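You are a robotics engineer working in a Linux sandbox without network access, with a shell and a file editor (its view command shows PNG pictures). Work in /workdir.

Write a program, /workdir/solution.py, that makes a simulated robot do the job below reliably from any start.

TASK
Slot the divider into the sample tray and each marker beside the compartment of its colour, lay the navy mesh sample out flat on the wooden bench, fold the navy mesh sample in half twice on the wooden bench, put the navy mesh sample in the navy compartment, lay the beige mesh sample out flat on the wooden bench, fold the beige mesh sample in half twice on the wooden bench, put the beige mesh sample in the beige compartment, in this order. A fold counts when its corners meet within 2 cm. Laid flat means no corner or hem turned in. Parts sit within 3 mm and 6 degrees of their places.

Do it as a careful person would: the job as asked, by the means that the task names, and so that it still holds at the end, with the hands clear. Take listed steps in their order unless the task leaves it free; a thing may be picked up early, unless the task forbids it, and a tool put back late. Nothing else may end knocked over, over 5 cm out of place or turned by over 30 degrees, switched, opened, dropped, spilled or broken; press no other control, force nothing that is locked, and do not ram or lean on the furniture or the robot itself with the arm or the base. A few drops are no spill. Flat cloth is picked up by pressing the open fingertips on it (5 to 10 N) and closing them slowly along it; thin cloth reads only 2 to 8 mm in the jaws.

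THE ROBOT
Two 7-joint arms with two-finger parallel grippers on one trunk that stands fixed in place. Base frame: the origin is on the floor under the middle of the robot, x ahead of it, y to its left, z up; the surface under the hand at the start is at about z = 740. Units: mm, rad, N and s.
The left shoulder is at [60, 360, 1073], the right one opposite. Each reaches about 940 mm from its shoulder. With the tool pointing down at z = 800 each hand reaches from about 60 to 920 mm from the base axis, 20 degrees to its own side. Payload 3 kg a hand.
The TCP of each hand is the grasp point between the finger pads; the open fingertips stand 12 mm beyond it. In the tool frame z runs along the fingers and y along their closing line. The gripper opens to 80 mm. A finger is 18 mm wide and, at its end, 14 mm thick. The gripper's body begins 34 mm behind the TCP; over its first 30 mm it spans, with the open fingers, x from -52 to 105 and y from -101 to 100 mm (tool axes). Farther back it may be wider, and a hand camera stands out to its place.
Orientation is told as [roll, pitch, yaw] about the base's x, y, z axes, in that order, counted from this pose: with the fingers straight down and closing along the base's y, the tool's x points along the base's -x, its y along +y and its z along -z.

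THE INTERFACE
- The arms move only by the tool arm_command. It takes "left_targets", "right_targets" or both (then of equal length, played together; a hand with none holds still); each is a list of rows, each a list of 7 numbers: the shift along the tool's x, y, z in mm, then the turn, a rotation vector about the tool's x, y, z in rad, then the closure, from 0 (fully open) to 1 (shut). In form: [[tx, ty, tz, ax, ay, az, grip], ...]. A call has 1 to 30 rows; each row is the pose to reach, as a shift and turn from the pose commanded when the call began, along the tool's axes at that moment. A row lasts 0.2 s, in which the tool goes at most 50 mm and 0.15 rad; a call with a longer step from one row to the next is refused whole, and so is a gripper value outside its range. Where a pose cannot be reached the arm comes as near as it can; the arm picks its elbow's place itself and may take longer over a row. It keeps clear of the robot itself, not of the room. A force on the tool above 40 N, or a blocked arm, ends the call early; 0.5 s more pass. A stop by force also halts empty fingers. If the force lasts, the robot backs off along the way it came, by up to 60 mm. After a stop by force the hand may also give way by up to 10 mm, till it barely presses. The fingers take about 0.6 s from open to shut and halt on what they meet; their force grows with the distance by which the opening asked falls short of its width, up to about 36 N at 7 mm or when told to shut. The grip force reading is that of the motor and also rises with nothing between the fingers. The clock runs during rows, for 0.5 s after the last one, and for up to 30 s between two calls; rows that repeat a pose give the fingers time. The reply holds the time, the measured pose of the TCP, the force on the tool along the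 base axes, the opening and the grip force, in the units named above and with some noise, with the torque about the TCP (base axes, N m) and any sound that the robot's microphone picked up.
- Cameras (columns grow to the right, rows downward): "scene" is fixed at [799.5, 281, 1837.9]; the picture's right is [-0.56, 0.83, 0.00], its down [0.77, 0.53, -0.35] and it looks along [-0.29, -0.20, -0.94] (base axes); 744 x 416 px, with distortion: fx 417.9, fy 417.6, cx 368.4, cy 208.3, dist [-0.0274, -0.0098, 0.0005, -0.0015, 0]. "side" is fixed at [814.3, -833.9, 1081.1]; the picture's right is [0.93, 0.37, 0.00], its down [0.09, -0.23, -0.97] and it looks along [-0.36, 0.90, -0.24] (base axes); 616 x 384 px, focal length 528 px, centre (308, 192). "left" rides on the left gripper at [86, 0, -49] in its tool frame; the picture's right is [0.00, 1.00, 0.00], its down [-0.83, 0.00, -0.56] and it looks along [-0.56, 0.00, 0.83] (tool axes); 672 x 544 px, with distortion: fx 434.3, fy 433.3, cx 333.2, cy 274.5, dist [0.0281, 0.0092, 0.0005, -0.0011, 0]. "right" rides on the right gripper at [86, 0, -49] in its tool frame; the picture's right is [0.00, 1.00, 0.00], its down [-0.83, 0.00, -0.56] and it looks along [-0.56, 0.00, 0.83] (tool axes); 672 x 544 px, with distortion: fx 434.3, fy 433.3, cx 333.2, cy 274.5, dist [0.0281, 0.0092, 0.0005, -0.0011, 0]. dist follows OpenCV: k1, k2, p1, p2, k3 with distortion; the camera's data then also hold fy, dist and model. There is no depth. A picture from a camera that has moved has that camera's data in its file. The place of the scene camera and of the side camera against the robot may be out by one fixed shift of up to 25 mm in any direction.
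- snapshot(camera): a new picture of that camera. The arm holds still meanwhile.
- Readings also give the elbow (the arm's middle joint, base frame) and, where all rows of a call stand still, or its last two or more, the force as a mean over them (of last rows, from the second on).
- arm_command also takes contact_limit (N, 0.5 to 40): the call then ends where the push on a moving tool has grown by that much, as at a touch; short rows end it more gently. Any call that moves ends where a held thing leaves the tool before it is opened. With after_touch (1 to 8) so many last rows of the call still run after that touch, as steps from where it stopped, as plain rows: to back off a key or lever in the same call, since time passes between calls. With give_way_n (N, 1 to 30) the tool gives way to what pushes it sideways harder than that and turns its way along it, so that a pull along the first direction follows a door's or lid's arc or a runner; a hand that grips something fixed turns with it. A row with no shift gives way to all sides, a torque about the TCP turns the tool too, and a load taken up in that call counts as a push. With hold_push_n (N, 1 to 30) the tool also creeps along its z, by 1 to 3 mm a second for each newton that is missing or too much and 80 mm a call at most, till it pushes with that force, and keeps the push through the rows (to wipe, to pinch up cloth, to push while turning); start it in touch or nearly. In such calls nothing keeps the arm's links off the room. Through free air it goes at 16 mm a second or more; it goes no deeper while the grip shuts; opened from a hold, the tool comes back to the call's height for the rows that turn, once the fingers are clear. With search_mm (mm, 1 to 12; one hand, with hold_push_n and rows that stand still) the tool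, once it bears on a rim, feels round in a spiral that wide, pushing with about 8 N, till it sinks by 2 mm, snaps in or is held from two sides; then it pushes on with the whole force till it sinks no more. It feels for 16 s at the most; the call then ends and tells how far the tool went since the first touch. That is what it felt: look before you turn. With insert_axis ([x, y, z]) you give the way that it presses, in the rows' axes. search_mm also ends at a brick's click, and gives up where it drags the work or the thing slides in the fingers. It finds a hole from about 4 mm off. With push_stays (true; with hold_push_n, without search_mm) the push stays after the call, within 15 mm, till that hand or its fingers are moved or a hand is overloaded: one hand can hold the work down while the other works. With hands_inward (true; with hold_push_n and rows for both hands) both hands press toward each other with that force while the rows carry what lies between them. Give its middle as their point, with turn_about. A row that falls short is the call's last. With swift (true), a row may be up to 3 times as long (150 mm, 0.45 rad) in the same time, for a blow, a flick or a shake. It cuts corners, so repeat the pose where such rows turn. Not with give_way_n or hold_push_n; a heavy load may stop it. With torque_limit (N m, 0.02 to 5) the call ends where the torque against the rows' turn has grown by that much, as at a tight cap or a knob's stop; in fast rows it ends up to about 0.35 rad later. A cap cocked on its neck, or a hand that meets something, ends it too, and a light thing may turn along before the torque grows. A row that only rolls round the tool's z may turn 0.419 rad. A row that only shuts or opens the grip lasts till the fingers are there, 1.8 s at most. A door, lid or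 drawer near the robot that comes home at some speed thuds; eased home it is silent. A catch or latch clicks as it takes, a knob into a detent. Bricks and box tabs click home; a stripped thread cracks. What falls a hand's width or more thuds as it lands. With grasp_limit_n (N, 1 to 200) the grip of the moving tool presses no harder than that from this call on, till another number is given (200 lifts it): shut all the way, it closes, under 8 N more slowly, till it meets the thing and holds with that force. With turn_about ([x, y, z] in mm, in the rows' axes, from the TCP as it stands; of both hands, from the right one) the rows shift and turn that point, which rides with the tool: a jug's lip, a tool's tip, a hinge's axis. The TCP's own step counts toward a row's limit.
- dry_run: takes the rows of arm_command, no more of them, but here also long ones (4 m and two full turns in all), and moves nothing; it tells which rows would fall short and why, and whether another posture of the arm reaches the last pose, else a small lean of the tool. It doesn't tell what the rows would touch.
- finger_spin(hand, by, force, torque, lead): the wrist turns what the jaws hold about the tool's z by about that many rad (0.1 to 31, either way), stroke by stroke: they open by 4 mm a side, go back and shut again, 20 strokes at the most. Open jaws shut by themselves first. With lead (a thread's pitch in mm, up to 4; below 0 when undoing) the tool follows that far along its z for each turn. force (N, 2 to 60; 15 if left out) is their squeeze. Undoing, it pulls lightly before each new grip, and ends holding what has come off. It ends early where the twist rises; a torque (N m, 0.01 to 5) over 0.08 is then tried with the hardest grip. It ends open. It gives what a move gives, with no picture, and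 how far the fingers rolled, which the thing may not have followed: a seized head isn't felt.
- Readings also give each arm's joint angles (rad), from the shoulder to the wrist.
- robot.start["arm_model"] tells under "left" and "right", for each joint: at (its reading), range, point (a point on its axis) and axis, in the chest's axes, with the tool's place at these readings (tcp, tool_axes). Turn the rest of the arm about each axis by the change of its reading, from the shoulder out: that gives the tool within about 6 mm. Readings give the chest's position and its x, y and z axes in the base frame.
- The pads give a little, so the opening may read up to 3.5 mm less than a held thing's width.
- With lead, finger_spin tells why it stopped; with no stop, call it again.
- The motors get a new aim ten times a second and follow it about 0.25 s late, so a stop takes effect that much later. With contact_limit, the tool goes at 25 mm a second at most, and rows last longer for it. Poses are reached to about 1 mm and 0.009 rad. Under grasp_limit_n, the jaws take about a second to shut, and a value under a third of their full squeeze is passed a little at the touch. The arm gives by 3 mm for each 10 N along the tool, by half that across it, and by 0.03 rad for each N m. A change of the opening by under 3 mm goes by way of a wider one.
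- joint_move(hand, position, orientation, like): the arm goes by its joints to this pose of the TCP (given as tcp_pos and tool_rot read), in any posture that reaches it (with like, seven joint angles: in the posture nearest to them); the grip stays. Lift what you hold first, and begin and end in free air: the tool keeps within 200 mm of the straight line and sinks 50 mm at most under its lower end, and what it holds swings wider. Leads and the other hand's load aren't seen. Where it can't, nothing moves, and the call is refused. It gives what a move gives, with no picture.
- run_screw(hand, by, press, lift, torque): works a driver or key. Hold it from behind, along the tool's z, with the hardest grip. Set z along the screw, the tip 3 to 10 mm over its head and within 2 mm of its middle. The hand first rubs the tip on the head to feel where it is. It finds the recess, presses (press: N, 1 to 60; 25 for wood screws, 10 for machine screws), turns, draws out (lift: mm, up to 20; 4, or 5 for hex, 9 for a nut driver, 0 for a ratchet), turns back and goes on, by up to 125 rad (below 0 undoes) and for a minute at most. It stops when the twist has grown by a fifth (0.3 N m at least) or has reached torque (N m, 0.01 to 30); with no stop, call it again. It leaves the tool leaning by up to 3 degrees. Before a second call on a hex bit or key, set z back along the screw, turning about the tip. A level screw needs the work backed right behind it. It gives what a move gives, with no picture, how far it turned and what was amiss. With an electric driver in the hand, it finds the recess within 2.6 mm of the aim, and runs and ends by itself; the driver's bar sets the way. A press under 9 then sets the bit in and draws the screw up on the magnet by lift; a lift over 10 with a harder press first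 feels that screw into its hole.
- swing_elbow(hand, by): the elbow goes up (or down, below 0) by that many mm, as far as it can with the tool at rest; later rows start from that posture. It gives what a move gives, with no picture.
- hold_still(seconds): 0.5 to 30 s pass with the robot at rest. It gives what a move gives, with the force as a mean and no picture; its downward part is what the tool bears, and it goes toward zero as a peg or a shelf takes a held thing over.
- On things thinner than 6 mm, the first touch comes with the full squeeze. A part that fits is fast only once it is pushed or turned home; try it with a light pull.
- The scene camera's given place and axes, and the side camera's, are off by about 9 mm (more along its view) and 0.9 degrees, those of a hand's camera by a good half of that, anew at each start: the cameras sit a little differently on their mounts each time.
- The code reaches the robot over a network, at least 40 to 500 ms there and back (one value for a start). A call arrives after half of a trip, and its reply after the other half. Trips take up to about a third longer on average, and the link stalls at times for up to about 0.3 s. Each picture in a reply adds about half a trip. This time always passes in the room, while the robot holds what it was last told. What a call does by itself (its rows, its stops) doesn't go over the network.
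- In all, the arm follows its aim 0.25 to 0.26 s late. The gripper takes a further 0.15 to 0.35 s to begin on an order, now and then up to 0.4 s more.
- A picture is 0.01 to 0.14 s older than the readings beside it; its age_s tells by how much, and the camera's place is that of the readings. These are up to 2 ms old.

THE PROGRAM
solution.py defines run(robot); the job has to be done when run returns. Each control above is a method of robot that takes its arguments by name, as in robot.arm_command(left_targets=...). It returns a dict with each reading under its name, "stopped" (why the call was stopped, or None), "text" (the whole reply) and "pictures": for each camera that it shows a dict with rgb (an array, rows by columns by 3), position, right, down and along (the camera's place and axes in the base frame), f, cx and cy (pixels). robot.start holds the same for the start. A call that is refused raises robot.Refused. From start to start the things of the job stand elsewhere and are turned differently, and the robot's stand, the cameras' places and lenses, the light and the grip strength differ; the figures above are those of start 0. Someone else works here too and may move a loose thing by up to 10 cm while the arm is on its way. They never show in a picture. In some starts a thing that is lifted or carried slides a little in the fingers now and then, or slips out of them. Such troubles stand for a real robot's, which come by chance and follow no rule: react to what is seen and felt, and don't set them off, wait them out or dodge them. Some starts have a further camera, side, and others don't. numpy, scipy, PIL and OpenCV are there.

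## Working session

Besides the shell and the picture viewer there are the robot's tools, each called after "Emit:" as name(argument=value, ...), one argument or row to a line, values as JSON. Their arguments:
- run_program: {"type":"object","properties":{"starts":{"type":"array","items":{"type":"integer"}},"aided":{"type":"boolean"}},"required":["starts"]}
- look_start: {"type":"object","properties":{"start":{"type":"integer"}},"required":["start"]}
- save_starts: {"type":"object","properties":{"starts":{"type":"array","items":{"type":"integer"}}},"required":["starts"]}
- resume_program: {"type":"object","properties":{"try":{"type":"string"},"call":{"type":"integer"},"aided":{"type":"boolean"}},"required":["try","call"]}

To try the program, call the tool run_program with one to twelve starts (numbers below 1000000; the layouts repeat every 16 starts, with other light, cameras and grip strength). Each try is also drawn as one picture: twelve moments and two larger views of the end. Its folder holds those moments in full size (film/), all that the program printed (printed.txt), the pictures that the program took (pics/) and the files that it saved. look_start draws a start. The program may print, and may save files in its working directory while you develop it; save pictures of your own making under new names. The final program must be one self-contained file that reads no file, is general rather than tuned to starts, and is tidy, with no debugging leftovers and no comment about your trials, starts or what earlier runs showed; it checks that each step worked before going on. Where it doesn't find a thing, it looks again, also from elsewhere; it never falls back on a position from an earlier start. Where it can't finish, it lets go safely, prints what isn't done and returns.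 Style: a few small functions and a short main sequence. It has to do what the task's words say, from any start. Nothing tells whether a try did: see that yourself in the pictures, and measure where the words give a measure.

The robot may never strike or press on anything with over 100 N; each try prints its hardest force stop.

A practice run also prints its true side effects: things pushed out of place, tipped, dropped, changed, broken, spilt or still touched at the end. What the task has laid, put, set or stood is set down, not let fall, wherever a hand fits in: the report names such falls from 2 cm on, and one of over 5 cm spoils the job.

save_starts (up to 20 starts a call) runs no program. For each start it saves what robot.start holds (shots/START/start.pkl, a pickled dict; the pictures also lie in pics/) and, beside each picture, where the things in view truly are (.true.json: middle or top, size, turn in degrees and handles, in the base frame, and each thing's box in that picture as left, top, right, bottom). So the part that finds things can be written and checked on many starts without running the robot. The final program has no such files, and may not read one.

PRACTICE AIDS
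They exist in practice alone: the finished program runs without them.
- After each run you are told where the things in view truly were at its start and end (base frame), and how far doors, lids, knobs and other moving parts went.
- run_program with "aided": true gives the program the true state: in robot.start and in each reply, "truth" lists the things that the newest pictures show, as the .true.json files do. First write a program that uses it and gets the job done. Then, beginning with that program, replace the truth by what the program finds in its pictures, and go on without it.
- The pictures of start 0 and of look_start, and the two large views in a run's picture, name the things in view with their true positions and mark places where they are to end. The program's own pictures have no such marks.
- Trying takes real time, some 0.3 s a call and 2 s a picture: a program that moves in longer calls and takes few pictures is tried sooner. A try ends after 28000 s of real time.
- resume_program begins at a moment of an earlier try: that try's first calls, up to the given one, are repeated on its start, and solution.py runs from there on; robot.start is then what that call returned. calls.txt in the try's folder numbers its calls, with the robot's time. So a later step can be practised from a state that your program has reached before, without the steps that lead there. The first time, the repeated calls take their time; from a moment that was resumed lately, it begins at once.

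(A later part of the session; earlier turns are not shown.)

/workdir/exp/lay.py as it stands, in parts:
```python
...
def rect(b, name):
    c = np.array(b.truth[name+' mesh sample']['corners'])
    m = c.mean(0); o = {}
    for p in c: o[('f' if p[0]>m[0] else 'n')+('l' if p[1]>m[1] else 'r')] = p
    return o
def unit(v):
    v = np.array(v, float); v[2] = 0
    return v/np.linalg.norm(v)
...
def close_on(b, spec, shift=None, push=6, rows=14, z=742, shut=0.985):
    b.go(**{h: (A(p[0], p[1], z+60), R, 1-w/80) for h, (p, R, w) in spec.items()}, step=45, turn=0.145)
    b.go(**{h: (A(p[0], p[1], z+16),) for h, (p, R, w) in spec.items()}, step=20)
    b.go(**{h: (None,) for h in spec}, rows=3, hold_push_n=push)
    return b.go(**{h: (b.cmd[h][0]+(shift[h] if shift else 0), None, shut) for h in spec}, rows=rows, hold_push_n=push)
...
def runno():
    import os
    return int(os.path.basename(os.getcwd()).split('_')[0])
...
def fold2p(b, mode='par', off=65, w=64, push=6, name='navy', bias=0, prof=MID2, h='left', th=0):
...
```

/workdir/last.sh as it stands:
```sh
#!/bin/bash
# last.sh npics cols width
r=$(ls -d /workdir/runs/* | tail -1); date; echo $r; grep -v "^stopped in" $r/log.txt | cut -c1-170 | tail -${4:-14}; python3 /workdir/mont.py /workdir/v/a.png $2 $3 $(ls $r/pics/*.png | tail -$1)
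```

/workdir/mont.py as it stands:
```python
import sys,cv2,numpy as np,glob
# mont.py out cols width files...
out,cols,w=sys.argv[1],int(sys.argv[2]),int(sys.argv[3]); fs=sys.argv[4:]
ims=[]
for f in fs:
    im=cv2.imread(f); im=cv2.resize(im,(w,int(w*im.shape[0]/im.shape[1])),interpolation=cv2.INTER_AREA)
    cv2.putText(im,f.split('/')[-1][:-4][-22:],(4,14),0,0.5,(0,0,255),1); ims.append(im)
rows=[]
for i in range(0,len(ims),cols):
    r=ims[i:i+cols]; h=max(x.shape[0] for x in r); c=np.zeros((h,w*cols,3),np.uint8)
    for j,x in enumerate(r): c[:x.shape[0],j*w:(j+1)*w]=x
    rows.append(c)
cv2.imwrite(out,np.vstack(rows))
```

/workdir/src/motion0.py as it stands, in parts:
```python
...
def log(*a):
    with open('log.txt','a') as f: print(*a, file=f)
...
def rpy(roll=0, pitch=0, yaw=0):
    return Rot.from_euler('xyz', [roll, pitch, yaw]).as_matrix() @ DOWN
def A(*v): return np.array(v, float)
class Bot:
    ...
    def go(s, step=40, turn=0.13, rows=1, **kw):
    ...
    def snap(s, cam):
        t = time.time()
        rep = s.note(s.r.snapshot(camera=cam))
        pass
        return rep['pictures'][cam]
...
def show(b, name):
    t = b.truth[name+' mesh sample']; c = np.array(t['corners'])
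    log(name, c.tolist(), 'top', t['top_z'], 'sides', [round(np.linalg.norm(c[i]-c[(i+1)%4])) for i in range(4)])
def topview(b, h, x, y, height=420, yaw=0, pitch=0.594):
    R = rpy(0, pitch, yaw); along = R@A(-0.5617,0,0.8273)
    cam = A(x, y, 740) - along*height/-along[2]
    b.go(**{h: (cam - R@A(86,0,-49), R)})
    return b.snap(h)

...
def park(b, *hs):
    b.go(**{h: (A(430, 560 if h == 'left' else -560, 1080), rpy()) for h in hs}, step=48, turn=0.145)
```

View /workdir/v/a.png

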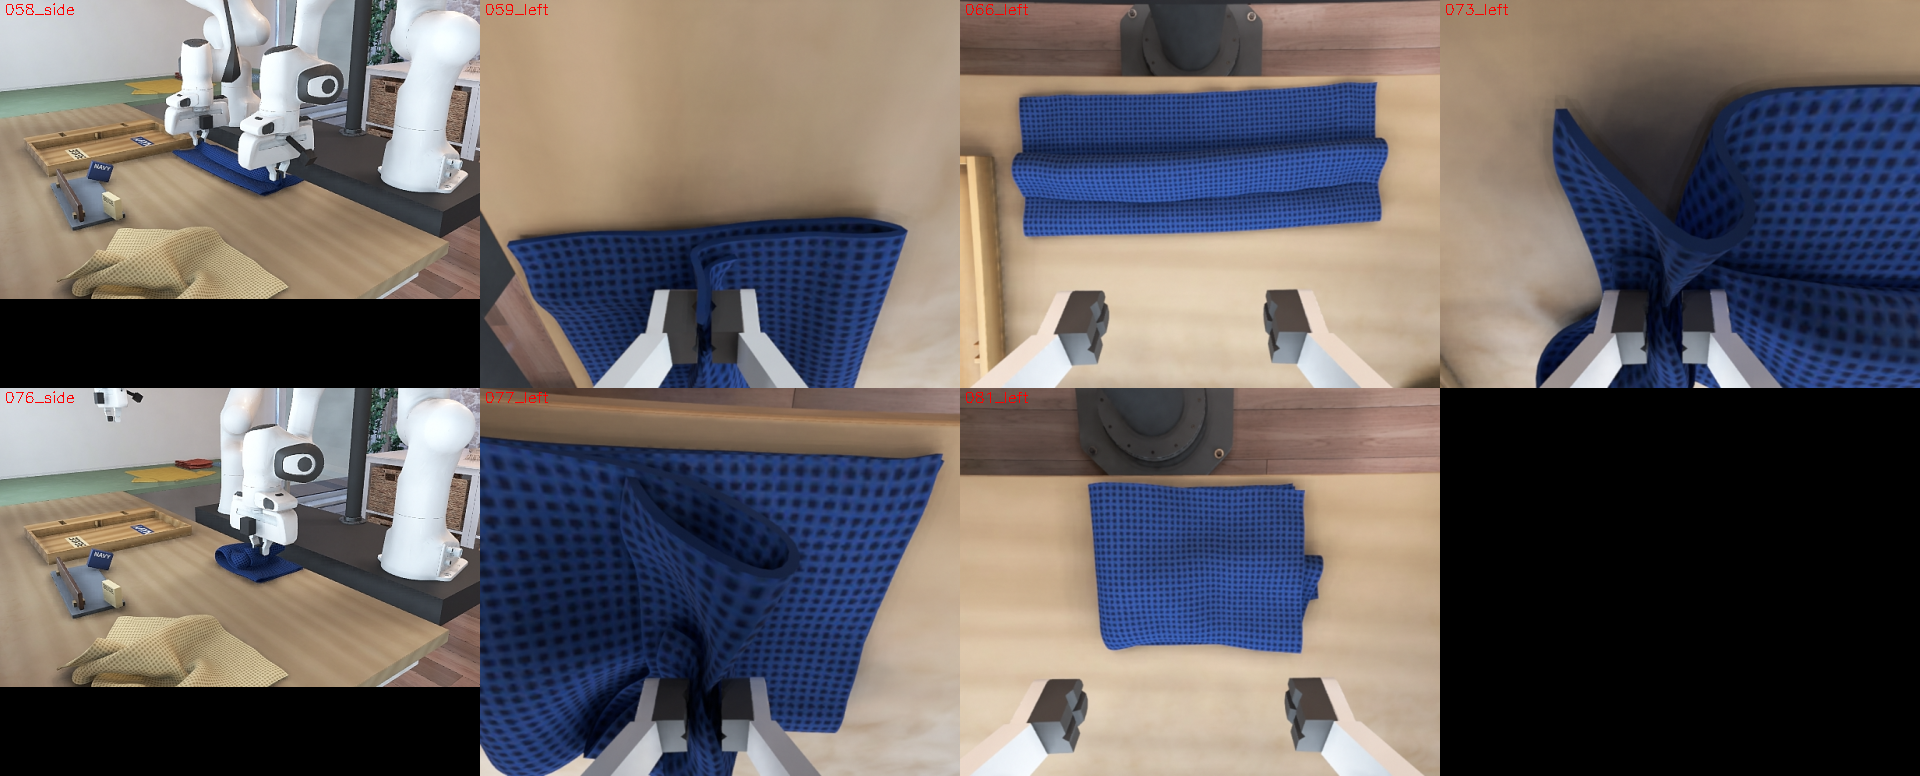

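```bash
cd /workdir; cat >> exp/lay.py <<'EOF'
def fold1n(b, x0, name='navy', w=50, side=38, hem=15):
    c = rect(b,name)
    e = unit(c['nl']-c['nr']); n = A(e[1],-e[0],0); yaw = np.arctan2(n[1],n[0])
    H = ('left','right'); S = {'left':1,'right':-1}; C = {'left':c['nl'],'right':c['nr']}
    R = rpy(0,0,yaw)
    b.go(**{h:(C[h]+A(40,0,180),R) for h in H}, turn=0.145, step=48)
    close_on(b, {h: (C[h]-S[h]*e*side+n*hem, R, w) for h in H}, shift={h: -S[h]*e*(w/2-6) for h in H})
    D = np.linalg.norm(b.cmd['left'][0]-b.cmd['right'][0])+6; ym = (C['left'][1]+C['right'][1])/2
    way = [(x0-20,850),(x0-40,1050),(x0-10,1045),(x0+40,1000),(x0+165,895)]
    b.go(**{h:[(A(x,ym+S[h]*D/2,z),rpy()) for x,z in way] for h in H}, step=32); b.snap('side')
    way = [(x0+150,865),(x0+100,810),(x0+60,785)]
    b.go(**{h:[(A(x,ym+S[h]*D/2,z),rpy()) for x,z in way] for h in H}, step=25); b.snap('side'); b.snap('left'); show(b,name)
    c = rect(b,name); C = {'left':c['nl'],'right':c['nr']}
    e = unit(c['nl']-c['nr']); n = A(e[1],-e[0],0); m = (C['left']+C['right'])/2+n*hem; m[2]=0
    b.go(**{h:[(m+S[h]*e*D/2+A(0,0,z),rpy(0,0,np.arctan2(n[1],n[0]))) for z in (772,763)] for h in H}, step=15); b.snap('left')
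    b.go(left=(None,None,0.3), right=(None,None,0.3))
    b.go(**{h:[(b.cmd[h][0]+A(0,0,30),),(b.cmd[h][0]+A(0,0,120),)] for h in H}, step=25)
    park(b,'right'); topview(b,'left',x0+70,ym,330,pitch=0.5); show(b,name)
EOF
cat > exp/e8.py <<'EOF'
def run(robot):
    b = Bot(robot); t0=time.time()
    fold1n(b, 370)
    fold2p(b, off=80)
    log(time.time()-t0)
EOF
cat src/motion0.py exp/lay.py exp/e8.py > solution.py
```

```text
(no output)
```

Emit:
resume_program(
  try="009_start5",
  call=34,
  aided=true,
)

```text
start 5: the program ran to its end; ended at 128 s after 30 calls; force stops 0; side effects: none; picture: runs/020_start5/film.png
truly, at the start (base frame, mm): tray divider middle [758.0, -1.0, 767.0], turned -94.0 degrees; navy marker middle [673.0, -82.0, 770.0], turned -8.0 degrees; beige marker middle [709.0, 122.0, 770.0], turned -82.0 degrees; navy mesh sample middle [406.0, 356.0, 756.0]; wooden bench top [673.0, -210.0, 740.0], turned -90.0 degrees; navy compartment top [453.0, -319.0, 746.0], turned -90.0 degrees; beige mesh sample middle [724.0, 351.0, 756.0]; beige compartment top [653.0, -319.0, 746.0], turned -90.0 degrees; sample tray middle [553.0, -350.0, 755.0], turned -90.0 degrees; divider rest middle [728.0, 1.0, 749.0], turned -94.0 degrees
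truly, at the end (base frame, mm): tray divider middle [758.0, -1.0, 767.0], turned -94.0 degrees; navy marker middle [665.0, -81.0, 769.0], turned -6.0 degrees; beige marker middle [709.0, 122.0, 770.0], turned -82.0 degrees; navy mesh sample middle [487.0, 101.0, 751.0]; wooden bench top [673.0, -210.0, 740.0], turned -90.0 degrees; navy compartment top [453.0, -319.0, 746.0], turned -90.0 degrees; beige mesh sample middle [724.0, 351.0, 756.0]; beige compartment top [653.0, -319.0, 746.0], turned -90.0 degrees; divider rest middle [728.0, 1.0, 749.0], turned -94.0 degrees; sample tray middle [553.0, -350.0, 755.0], turned -90.0 degrees
```

```bash
cd /workdir; ./last.sh 9 5 390 24 | cut -c1-140 | sed -n '7,30p'; grep -n snapshot runs/020_start5/calls.txt | tail -5
```

```text
  call 23.7s t=93.7  ('left', [534.4, 153.3, 893.3], [-0.2, -0.1, 0.0], 4.3) ('right', [534.2, -108.6, 896.1], [-0.6, 0.0, -0.9], 4.3)
  call 12.4s t=96.8  ('left', [429.4, 153.8, 784.7], [-0.3, -0.3, -0.1], 4.3) ('right', [428.9, -109.2, 784.5], [-0.1, 0.1, -0.6], 4.3)
navy [[426.0, 194.0, 742.0], [432.0, -184.0, 742.0], [554.0, -179.0, 758.0], [557.0, 199.0, 750.0]] top 784.0 sides [378, 123, 378, 131]
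  call 6.9s t=98.7  ('left', [441.1, 137.4, 762.0], [0.7, -0.4, -0.7], 4.3) ('right', [446.2, -125.6, 761.7], [0.3, -0.8, 1.2], 4.3)
  call 7.6s t=100.4  ('left', [441.0, 137.3, 762.2], [-0.3, 0.0, -0.5], 55.9) ('right', [446.0, -125.6, 761.9], [-0.5, -0.6, -0.5], 56.1)
  call 5.4s t=103.0  ('left', [442.8, 136.9, 882.3], [-0.2, 0.4, 0.0], 55.9) ('right', [446.0, -125.7, 882.4], [-0.5, 0.2, -0.6], 56.1)
  call 3.3s t=105.6  ('right', [428.1, -559.9, 1079.6], [0.2, -0.3, 0.1], 56.1)
  call 2.9s t=107.1  ('left', [459.9, 22.9, 983.9], [0.3, 0.0, -0.1], 55.9)
navy [[413.0, 180.0, 748.0], [429.0, -187.0, 742.0], [563.0, -185.0, 746.0], [560.0, 195.0, 749.0]] top 762.0 sides [367, 134, 380, 148]
  call 1.9s t=108.8  ('left', [497.6, -141.4, 922.7], [0.1, -0.3, -0.5], 55.9)
  call 2.4s t=110.8  ('left', [496.2, -142.0, 804.0], [-1.6, 1.2, 1.4], 63.8)
  call 2.4s t=112.1  ('left', [496.7, -141.5, 760.2], [0.3, 0.2, -0.4], 63.8)
  call 5.8s t=113.3  ('left', [496.9, -141.7, 758.3], [-1.7, 1.8, 4.9], 63.8)
  call 19.1s t=117.4  ('left', [496.9, -115.4, 758.4], [-0.1, -1.7, 5.8], 8.4)
  call 25.3s t=122.0  ('left', [486.0, 109.5, 787.0], [0.3, -0.5, -0.1], 8.3)
  call 6.1s t=124.0  ('left', [486.1, 109.5, 786.9], [-0.8, 0.2, 0.1], 72.4)
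  call 6.8s t=125.8  ('left', [485.3, 109.0, 906.3], [0.6, -1.0, -0.9], 72.4)
  call 1.8s t=127.4  ('left', [504.6, 92.1, 938.3], [-0.1, -0.7, -0.2], 72.4)
navy [[405.0, 195.0, 744.0], [417.0, 10.0, 760.0], [566.0, 20.0, 763.0], [562.0, 190.0, 744.0]] top 782.0 sides [186, 149, 171, 157]
187.47868871688843
51:51 107.2 s snapshot
57:57 117.5 s snapshot
59:59 122.2 s snapshot
60:60 122.4 s snapshot
64:64 127.5 s snapshot
```

View /workdir/v/a.png

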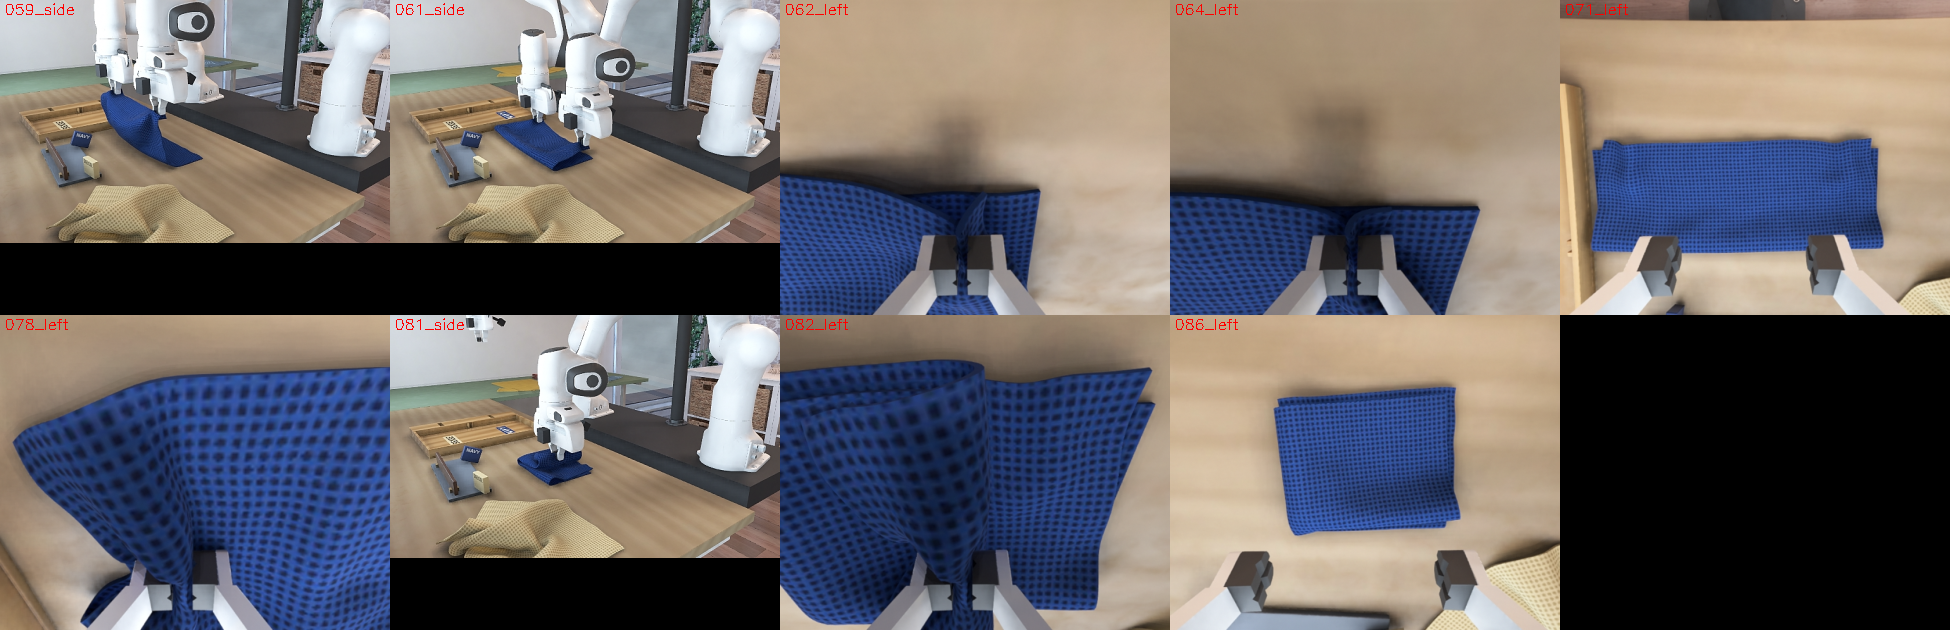

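```bash
cd /workdir
cat >> exp/lay.py <<'EOF'
def carry(b, name='navy', w=78, hem=18, push=7, mode='perp'):
    c = rect(b,name); comp = A(453,-319,746)
    e = unit(c['fl']+c['nl']-c['fr']-c['nr']); n = A(e[1],-e[0],0); yaw = np.arctan2(n[1],n[0])
    R = rpy(0,0,yaw+np.pi/2); park(b,'left')
    m = (c['fl']+c['nl'])/2-e*hem-n*8
    b.go(right=(m+A(0,0,180),R), turn=0.145, step=48)
    close_on(b, {'right': (m, R, w)}, push=push, z=754, rows=16); b.snap('right')
    R = rpy(0,0,np.pi/2); p = b.cmd['right'][0]
    b.go(right=[(p+A(0,-15,50),),(p+A(0,-70,150),),(p+A(0,-130,230),R)], step=25); b.snap('side')
    b.go(right=(comp+A(-8,-45,225),), step=30); b.snap('side')
    b.go(right=[(comp+A(-8,-40,175),),(comp+A(-8,10,110),),(comp+A(-8,55,55),),(comp+A(-8,72,30),)], step=20); b.snap('side')
    b.go(right=(None,None,0.05)); p = b.cmd['right'][0]
    b.go(right=[(p+A(0,0,40),),(p+A(0,0,120),R)], step=20)
    topview(b,'right',comp[0]+10,comp[1],280,pitch=0.4); b.snap('side'); show(b,name)
EOF
cat > exp/e8.py <<'EOF'
def run(robot):
    b = Bot(robot); t0=time.time()
    carry(b)
    log(time.time()-t0)
EOF
cat src/motion0.py exp/lay.py exp/e8.py > solution.py
```

```text
(no output)
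```

Emit:
resume_program(
  try="020_start5",
  call=64,
  aided=true,
)

```text
start 5: the program ran to its end; ended at 164 s after 18 calls; force stops 0; side effects: none; picture: runs/021_start5/film.png
truly, at the start (base frame, mm): tray divider middle [758.0, -1.0, 767.0], turned -94.0 degrees; navy marker middle [673.0, -82.0, 770.0], turned -8.0 degrees; beige marker middle [709.0, 122.0, 770.0], turned -82.0 degrees; navy mesh sample middle [406.0, 356.0, 756.0]; wooden bench top [673.0, -210.0, 740.0], turned -90.0 degrees; navy compartment top [453.0, -319.0, 746.0], turned -90.0 degrees; beige mesh sample middle [724.0, 351.0, 756.0]; beige compartment top [653.0, -319.0, 746.0], turned -90.0 degrees; sample tray middle [553.0, -350.0, 755.0], turned -90.0 degrees; divider rest middle [728.0, 1.0, 749.0], turned -94.0 degrees
truly, at the end (base frame, mm): tray divider middle [758.0, -1.0, 767.0], turned -94.0 degrees; navy marker middle [665.0, -81.0, 769.0], turned -6.0 degrees; beige marker middle [709.0, 122.0, 770.0], turned -82.0 degrees; navy mesh sample middle [451.0, -307.0, 760.0]; wooden bench top [673.0, -210.0, 740.0], turned -90.0 degrees; navy compartment top [453.0, -319.0, 746.0], turned -90.0 degrees; beige mesh sample middle [724.0, 351.0, 756.0]; beige compartment top [653.0, -319.0, 746.0], turned -90.0 degrees; sample tray middle [553.0, -350.0, 755.0], turned -90.0 degrees
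```

```bash
cd /workdir; ./last.sh 6 3 600 14 | cut -c1-140
```

```text
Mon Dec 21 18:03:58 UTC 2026
/workdir/runs/021_start5
  call 3.1s t=128.2  ('left', [431.0, 559.5, 1082.1], [0.2, 0.3, -1.4], 71.8)
  call 4.5s t=132.2  ('right', [495.2, 175.7, 926.6], [-0.2, 0.7, 0.1], 55.5)
  call 1.1s t=133.5  ('right', [496.8, 173.9, 813.0], [-0.6, 0.0, 1.0], 77.4)
  call 2.1s t=134.7  ('right', [496.8, 175.3, 769.1], [-0.3, -0.2, 0.9], 77.4)
  call 3.1s t=136.0  ('right', [497.1, 175.0, 760.4], [-1.0, 0.3, -0.8], 77.4)
  call 31.9s t=145.8  ('right', [498.7, 175.2, 757.6], [0.6, -1.4, 7.6], 5.5)
  call 14.5s t=149.2  ('right', [496.5, 45.9, 983.7], [0.2, -0.1, -0.4], 5.4)
  call 13.6s t=153.0  ('right', [441.7, -363.6, 968.3], [-0.3, 0.1, -0.5], 5.4)
  call 12.7s t=156.9  ('right', [441.9, -247.0, 773.5], [-0.6, -0.6, 1.2], 5.4)
  call 5.0s t=158.6  ('right', [442.0, -247.2, 773.6], [0.0, 0.5, 0.5], 76.7)
  call 4.1s t=160.4  ('right', [442.4, -247.9, 892.5], [-0.1, -0.4, -0.6], 76.7)
  call 3.6s t=163.7  ('right', [463.9, -319.2, 939.2], [0.0, 0.0, 0.3], 76.7)
navy [[362.0, -206.0, 750.0], [358.0, -399.0, 770.0], [542.0, -362.0, 769.0], [526.0, -213.0, 748.0]] top 795.0 sides [194, 188, 151, 164]
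109.89699125289917
```

View /workdir/v/a.png

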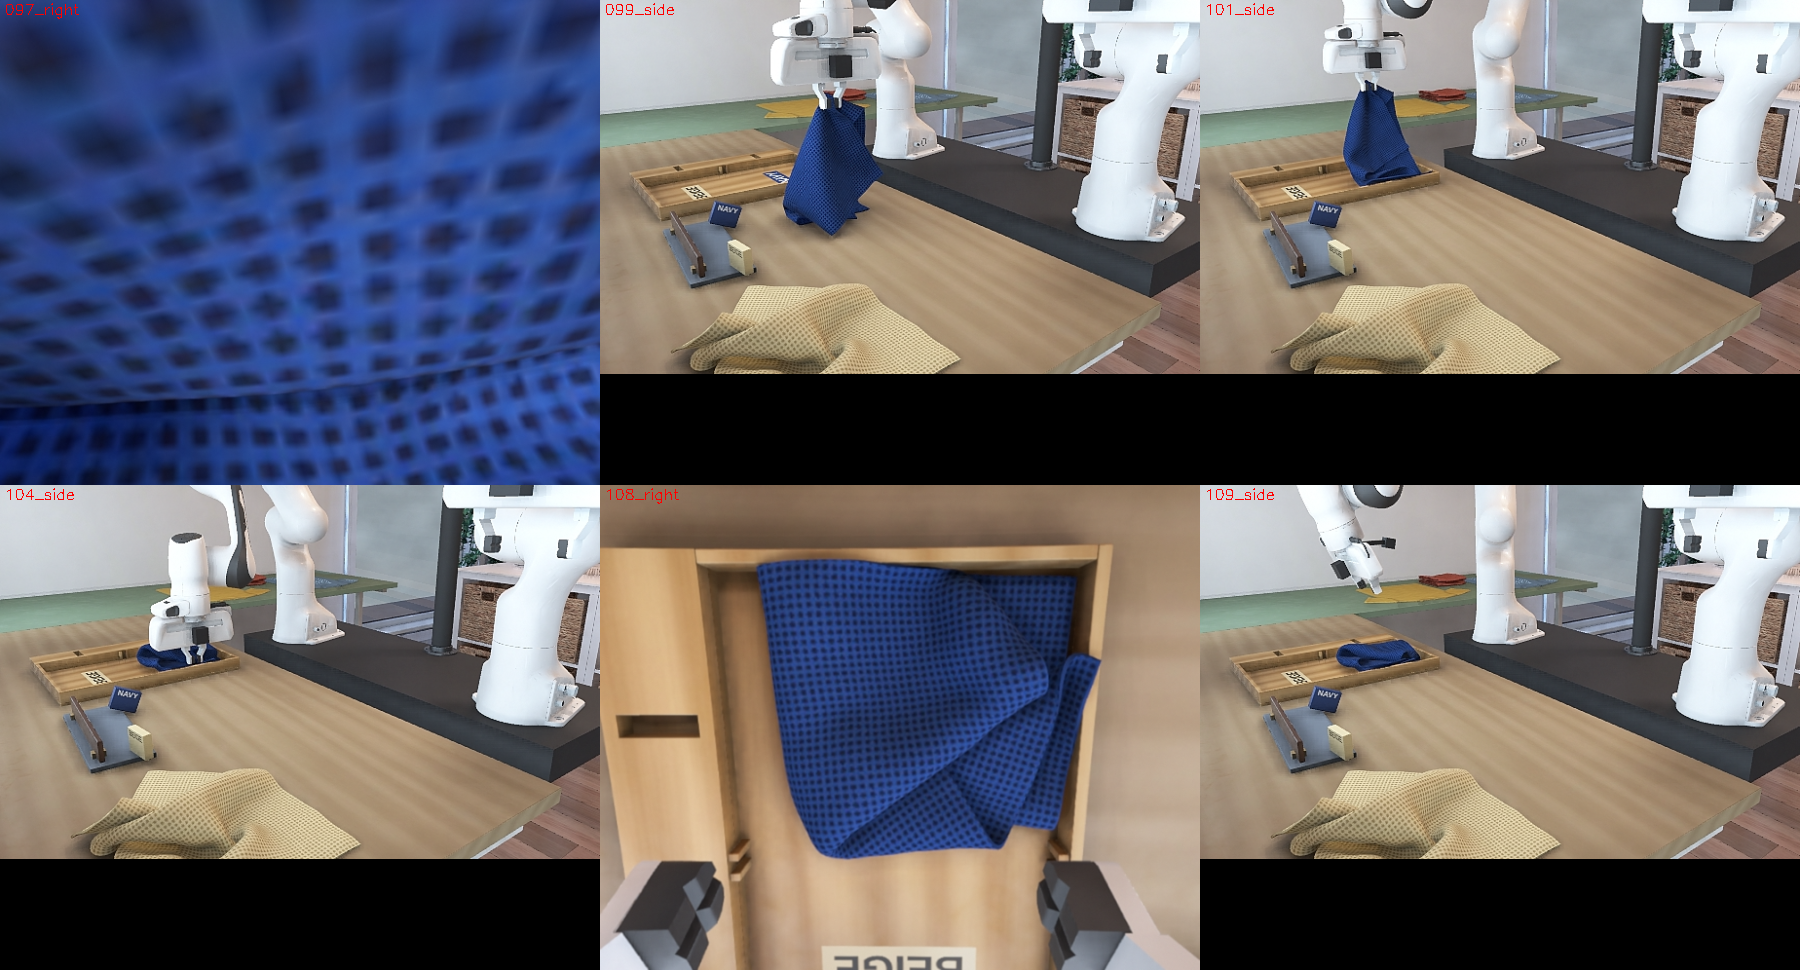

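```bash
cd /workdir; cat >> exp/lay.py <<'EOF'
def carry2(b, name='navy', w=56, inset=12, push=5, high=True):
    c = rect(b,name); comp = A(453,-319,746)
    e = unit(c['fl']+c['nl']-c['fr']-c['nr']); n = A(e[1],-e[0],0); yaw = np.arctan2(n[1],n[0])
    R = rpy(0,0,yaw); park(b,'left')
    m = (c['fr']+c['nr'])/2+e*inset
    b.go(right=(m+A(0,0,120),R,1-w/80), turn=0.145, step=48)
    b.go(right=(A(m[0],m[1],766),), step=20); b.go(right=(None,), rows=5, hold_push_n=push); b.snap('right')
    b.go(right=(b.cmd['right'][0]+e*(w/2-9), None, 0.95), rows=12, hold_push_n=push); b.snap('right')
    R = rpy(); p = b.cmd['right'][0]
    if high:
        b.go(right=[(p+A(0,10,50),),(p+A(0,50,130),),(p+A(0,60,220),R)], step=25); b.snap('side')
        b.go(right=(comp+A(0,150,215),), step=30); b.snap('side')
        b.go(right=[(comp+A(0,110,170),),(comp+A(0,20,100),),(comp+A(0,-45,55),),(comp+A(0,-62,26),)], step=20); b.snap('side')
    else:
        b.go(right=[(p+A(0,0,30),),(p+A(-20,-60,80),R),(comp+A(0,150,100),)], step=25); b.snap('side')
        b.go(right=[(comp+A(0,20,90),)], step=25); b.snap('side')
        b.go(right=[(comp+A(0,-45,55),),(comp+A(0,-62,26),)], step=20); b.snap('side')
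    b.go(right=(None,None,0.35)); p = b.cmd['right'][0]
    b.go(right=[(p+A(0,0,40),),(p+A(0,0,120),R)], step=20)
    topview(b,'right',comp[0]+10,comp[1],280,pitch=0.4); show(b,name)
EOF
cat > exp/e8.py <<'EOF'
def run(robot):
    b = Bot(robot); t0=time.time()
    carry2(b, high=runno()==22)
    log(time.time()-t0)
EOF
cat src/motion0.py exp/lay.py exp/e8.py > solution.py
```

```text
(no output)
```

Emit:
resume_program(
  try="020_start5",
  call=64,
  aided=true,
)

```text
start 5: the program ran to its end; ended at 155 s after 17 calls; force stops 0; side effects: none; picture: runs/022_start5/film.png
truly, at the start (base frame, mm): tray divider middle [758.0, -1.0, 767.0], turned -94.0 degrees; navy marker middle [673.0, -82.0, 770.0], turned -8.0 degrees; beige marker middle [709.0, 122.0, 770.0], turned -82.0 degrees; navy mesh sample middle [406.0, 356.0, 756.0]; wooden bench top [673.0, -210.0, 740.0], turned -90.0 degrees; navy compartment top [453.0, -319.0, 746.0], turned -90.0 degrees; beige mesh sample middle [724.0, 351.0, 756.0]; beige compartment top [653.0, -319.0, 746.0], turned -90.0 degrees; sample tray middle [553.0, -350.0, 755.0], turned -90.0 degrees; divider rest middle [728.0, 1.0, 749.0], turned -94.0 degrees
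truly, at the end (base frame, mm): tray divider middle [758.0, -1.0, 767.0], turned -94.0 degrees; navy marker middle [665.0, -81.0, 769.0], turned -6.0 degrees; beige marker middle [709.0, 122.0, 770.0], turned -82.0 degrees; navy mesh sample middle [446.0, -309.0, 756.0]; wooden bench top [673.0, -210.0, 740.0], turned -90.0 degrees; navy compartment top [453.0, -319.0, 746.0], turned -90.0 degrees; beige mesh sample middle [724.0, 351.0, 756.0]; beige compartment top [653.0, -319.0, 746.0], turned -90.0 degrees; sample tray middle [553.0, -350.0, 755.0], turned -90.0 degrees
```

Emit:
resume_program(
  try="020_start5",
  call=64,
  aided=true,
)

```text
start 5: the program ran to its end; ended at 153 s after 17 calls; force stops 0; side effects: none; picture: runs/023_start5/film.png
truly, at the start (base frame, mm): tray divider middle [758.0, -1.0, 767.0], turned -94.0 degrees; navy marker middle [673.0, -82.0, 770.0], turned -8.0 degrees; beige marker middle [709.0, 122.0, 770.0], turned -82.0 degrees; navy mesh sample middle [406.0, 356.0, 756.0]; wooden bench top [673.0, -210.0, 740.0], turned -90.0 degrees; navy compartment top [453.0, -319.0, 746.0], turned -90.0 degrees; beige mesh sample middle [724.0, 351.0, 756.0]; beige compartment top [653.0, -319.0, 746.0], turned -90.0 degrees; sample tray middle [553.0, -350.0, 755.0], turned -90.0 degrees; divider rest middle [728.0, 1.0, 749.0], turned -94.0 degrees
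truly, at the end (base frame, mm): tray divider middle [758.0, -1.0, 767.0], turned -94.0 degrees; navy marker middle [665.0, -81.0, 769.0], turned -6.0 degrees; beige marker middle [709.0, 122.0, 770.0], turned -82.0 degrees; navy mesh sample middle [446.0, -309.0, 756.0]; wooden bench top [673.0, -210.0, 740.0], turned -90.0 degrees; navy compartment top [453.0, -319.0, 746.0], turned -90.0 degrees; beige mesh sample middle [724.0, 351.0, 756.0]; beige compartment top [653.0, -319.0, 746.0], turned -90.0 degrees; sample tray middle [553.0, -350.0, 755.0], turned -90.0 degrees
```

```bash
cd /workdir; for r in runs/02[23]_start5; do echo $r; sed -n 3,7p $r/log.txt | cut -c1-170; grep -E "^navy|SHORT|stop" $r/log.txt | cut -c1-200; done; python3 mont.py v/a.png 4 480 $(for r in runs/02[23]_start5; do ls $r/pics/*.png | tail -6; done)
```

```text
runs/022_start5
  call 3.8s t=133.3  ('right', [499.4, 21.7, 765.3], [-0.6, 0.0, 0.7], 55.1)
  call 5.0s t=135.0  ('right', [500.1, 22.1, 763.7], [-0.9, -2.2, 5.0], 55.5)
  call 13.2s t=138.3  ('right', [500.6, 41.0, 764.3], [-0.1, -2.7, 6.9], 11.2)
  call 17.1s t=141.5  ('right', [498.9, 101.2, 981.8], [0.5, 0.4, -0.2], 9.7)
  call 13.4s t=144.4  ('right', [452.1, -167.5, 958.1], [0.0, 0.7, 0.0], 9.7)
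navy [[368.0, -212.0, 751.0], [372.0, -401.0, 762.0], [525.0, -396.0, 755.0], [522.0, -210.0, 753.0]] top 782.0 sides [189, 153, 186, 154]
runs/023_start5
  call 4.5s t=133.3  ('right', [499.4, 21.7, 765.3], [-0.6, 0.0, 0.7], 55.1)
  call 6.3s t=135.0  ('right', [500.1, 22.1, 763.7], [-0.9, -2.2, 5.0], 55.5)
  call 15.2s t=138.2  ('right', [500.5, 41.6, 764.2], [0.0, -2.3, 5.4], 11.6)
  call 19.0s t=141.7  ('right', [451.9, -169.6, 845.6], [0.7, 0.6, -0.2], 9.5)
  call 12.0s t=143.9  ('right', [450.8, -299.0, 834.7], [0.2, 0.6, 0.2], 9.5)
navy [[370.0, -212.0, 748.0], [372.0, -402.0, 762.0], [524.0, -397.0, 754.0], [526.0, -210.0, 756.0]] top 779.0 sides [191, 152, 187, 156]
```

View /workdir/v/a.png

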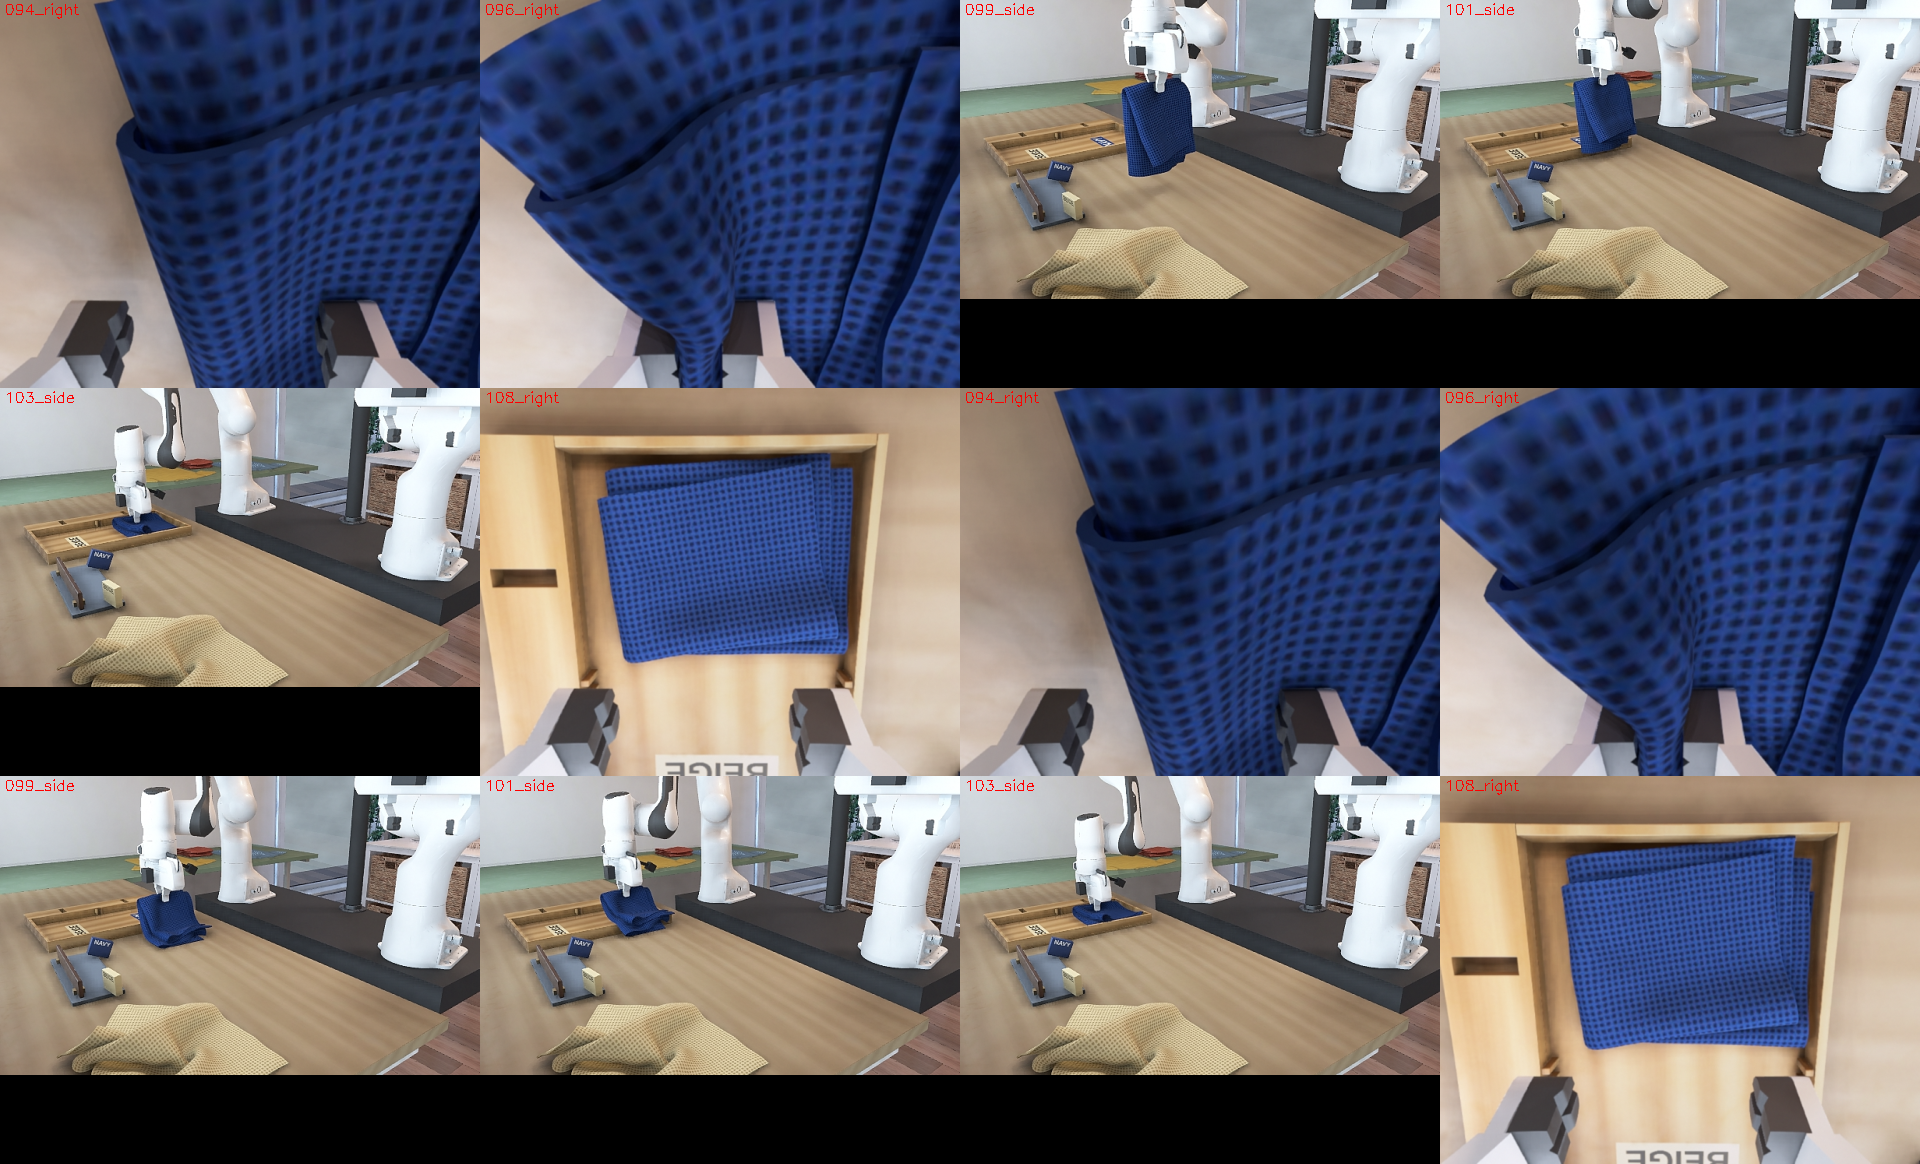

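```bash
cd /workdir
python3 - <<'EOF'
import pickle, numpy as np
s=pickle.load(open('shots/0/start.pkl','rb'))
print(s.keys())
m=s['arm_model']
for h in m:
    print(h, type(m[h]))
    if isinstance(m[h],dict):
        for k,v in m[h].items():
            print('  ',k, v if h=='left' else '')
for k in range(0,16,3):
    s=pickle.load(open(f'shots/{k}/start.pkl','rb')); print(s['chest position'], s['chest axes'], s['left_tcp_pos'], s['right_tcp_pos'], s['left_joint angles'])
EOF
```

```text
dict_keys(['stopped', 'text', 'time', 'left_tcp_pos', 'left_tool_rot', 'left_contact_force', 'left_torque', 'left_grip_width', 'left_gripper_force', 'left_joint angles', 'left_elbow', 'right_tcp_pos', 'right_tool_rot', 'right_contact_force', 'right_torque', 'right_grip_width', 'right_gripper_force', 'right_joint angles', 'right_elbow', 'chest position', 'chest axes', 'pictures', 'arm_model'])
left <class 'dict'>
   at [0.09948, -0.17663, 0.09913, 2.40733, 0.02199, 0.91019, 0.18378]
   range [[-2.86234, 2.86234], [-1.72788, 1.72788], [-2.86234, 2.86234], [0.10472, 3.03687], [-2.86234, 2.86234], [-0.57596, 3.12414], [-3.64774, 2.07694]]
   point [[60.0, 360.0, 0.0], [60.0, 360.0, 0.0], [4.7, 365.5, 311.1], [84.3, 349.4, 325.5], [431.9, 283.0, 155.0], [431.9, 283.0, 155.0], [518.4, 267.0, 48.0]]
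   axis [[0.0, 0.0, -1.0], [0.0992, 0.9951, 0.0], [0.1749, -0.0174, -0.9844], [0.1957, 0.9805, 0.0174], [-0.7764, 0.1441, 0.6136], [0.1824, 0.9832, 0.0], [-0.0001, 0.0, 1.0]]
   slides [False, False, False, False, False, False, False]
   tcp [518.4, 267.0, -52.0]
   tool_axes [[-1.0, -0.0003, -0.0001], [-0.0003, 1.0, 0.0], [0.0001, 0.0, -1.0]]
right <class 'dict'>
   at 
   range 
   point 
   axis 
   slides 
   tcp 
   tool_axes 
[-0.1, -0.0, 1073.0] [[1.0, 0.0004, 0.0], [-0.0004, 1.0, 0.0], [0.0, 0.0, 1.0]] [518.3, 267.2, 1021.0] [624.5, -208.7, 985.7] [0.099, -0.176, 0.099, 2.407, 0.023, 0.909, 0.183]
[0.2, 0.3, 1073.0] [[1.0, 0.0, 0.0], [0.0, 1.0, 0.0], [0.0, 0.0, 1.0]] [675.2, 108.6, 1079.4] [495.3, -325.9, 984.1] [0.333, 0.356, 0.065, 1.564, -0.024, 1.222, 0.403]
[0.0, 0.0, 1072.9] [[1.0, 0.0004, 0.0], [-0.0004, 1.0, 0.0], [0.0, 0.0, 1.0]] [630.9, 115.9, 986.8] [399.8, -373.1, 1011.4] [0.318, 0.304, 0.093, 1.89, -0.035, 0.949, 0.428]
[-0.1, 0.0, 1072.9] [[1.0, 0.0004, 0.0], [-0.0004, 1.0, 0.0], [0.0, 0.0, 1.0]] [535.1, 236.7, 1062.5] [617.2, -270.3, 986.5] [0.141, -0.159, 0.11, 2.274, 0.021, 1.026, 0.239]
[0.2, -0.1, 1072.9] [[1.0, 0.0004, 0.0], [-0.0004, 1.0, 0.0], [0.0, 0.0, 1.0]] [549.3, 264.1, 1069.6] [556.4, -201.5, 984.4] [0.11, -0.143, 0.082, 2.238, 0.014, 1.045, 0.183]
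[0.0, 0.0, 1072.9] [[1.0, 0.0004, 0.0], [-0.0004, 1.0, 0.0], [0.0, 0.0, 1.0]] [564.6, 298.6, 1039.1] [610.2, -215.6, 1077.1] [0.068, -0.08, 0.052, 2.25, 0.005, 0.972, 0.119]
```

View /workdir/start0/pics/000_scene.png

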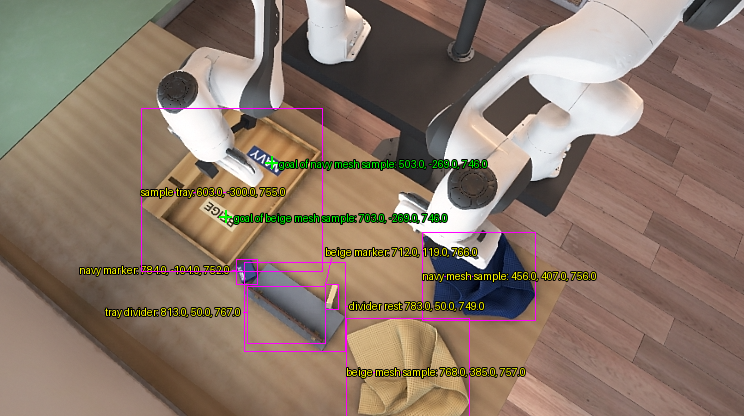

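```bash
cd /workdir; ls runs/003_start1/pics/*.png; python3 mont.py v/a.png 3 672 $(ls runs/003_start1/pics/00[1-9]*_right.png runs/003_start1/pics/01*_right.png 2>/dev/null| head -6)
```

```text
runs/003_start1/pics/000_left.png
runs/003_start1/pics/000_right.png
runs/003_start1/pics/000_scene.png
runs/003_start1/pics/000_side.png
runs/003_start1/pics/002_right.png
runs/003_start1/pics/004_right.png
runs/003_start1/pics/007_right.png
runs/003_start1/pics/010_left.png
runs/003_start1/pics/014_left.png
runs/003_start1/pics/017_left.png
runs/003_start1/pics/019_left.png
runs/003_start1/pics/020_side.png
runs/003_start1/pics/023_left.png
runs/003_start1/pics/024_side.png
runs/003_start1/pics/025_scene.png
```

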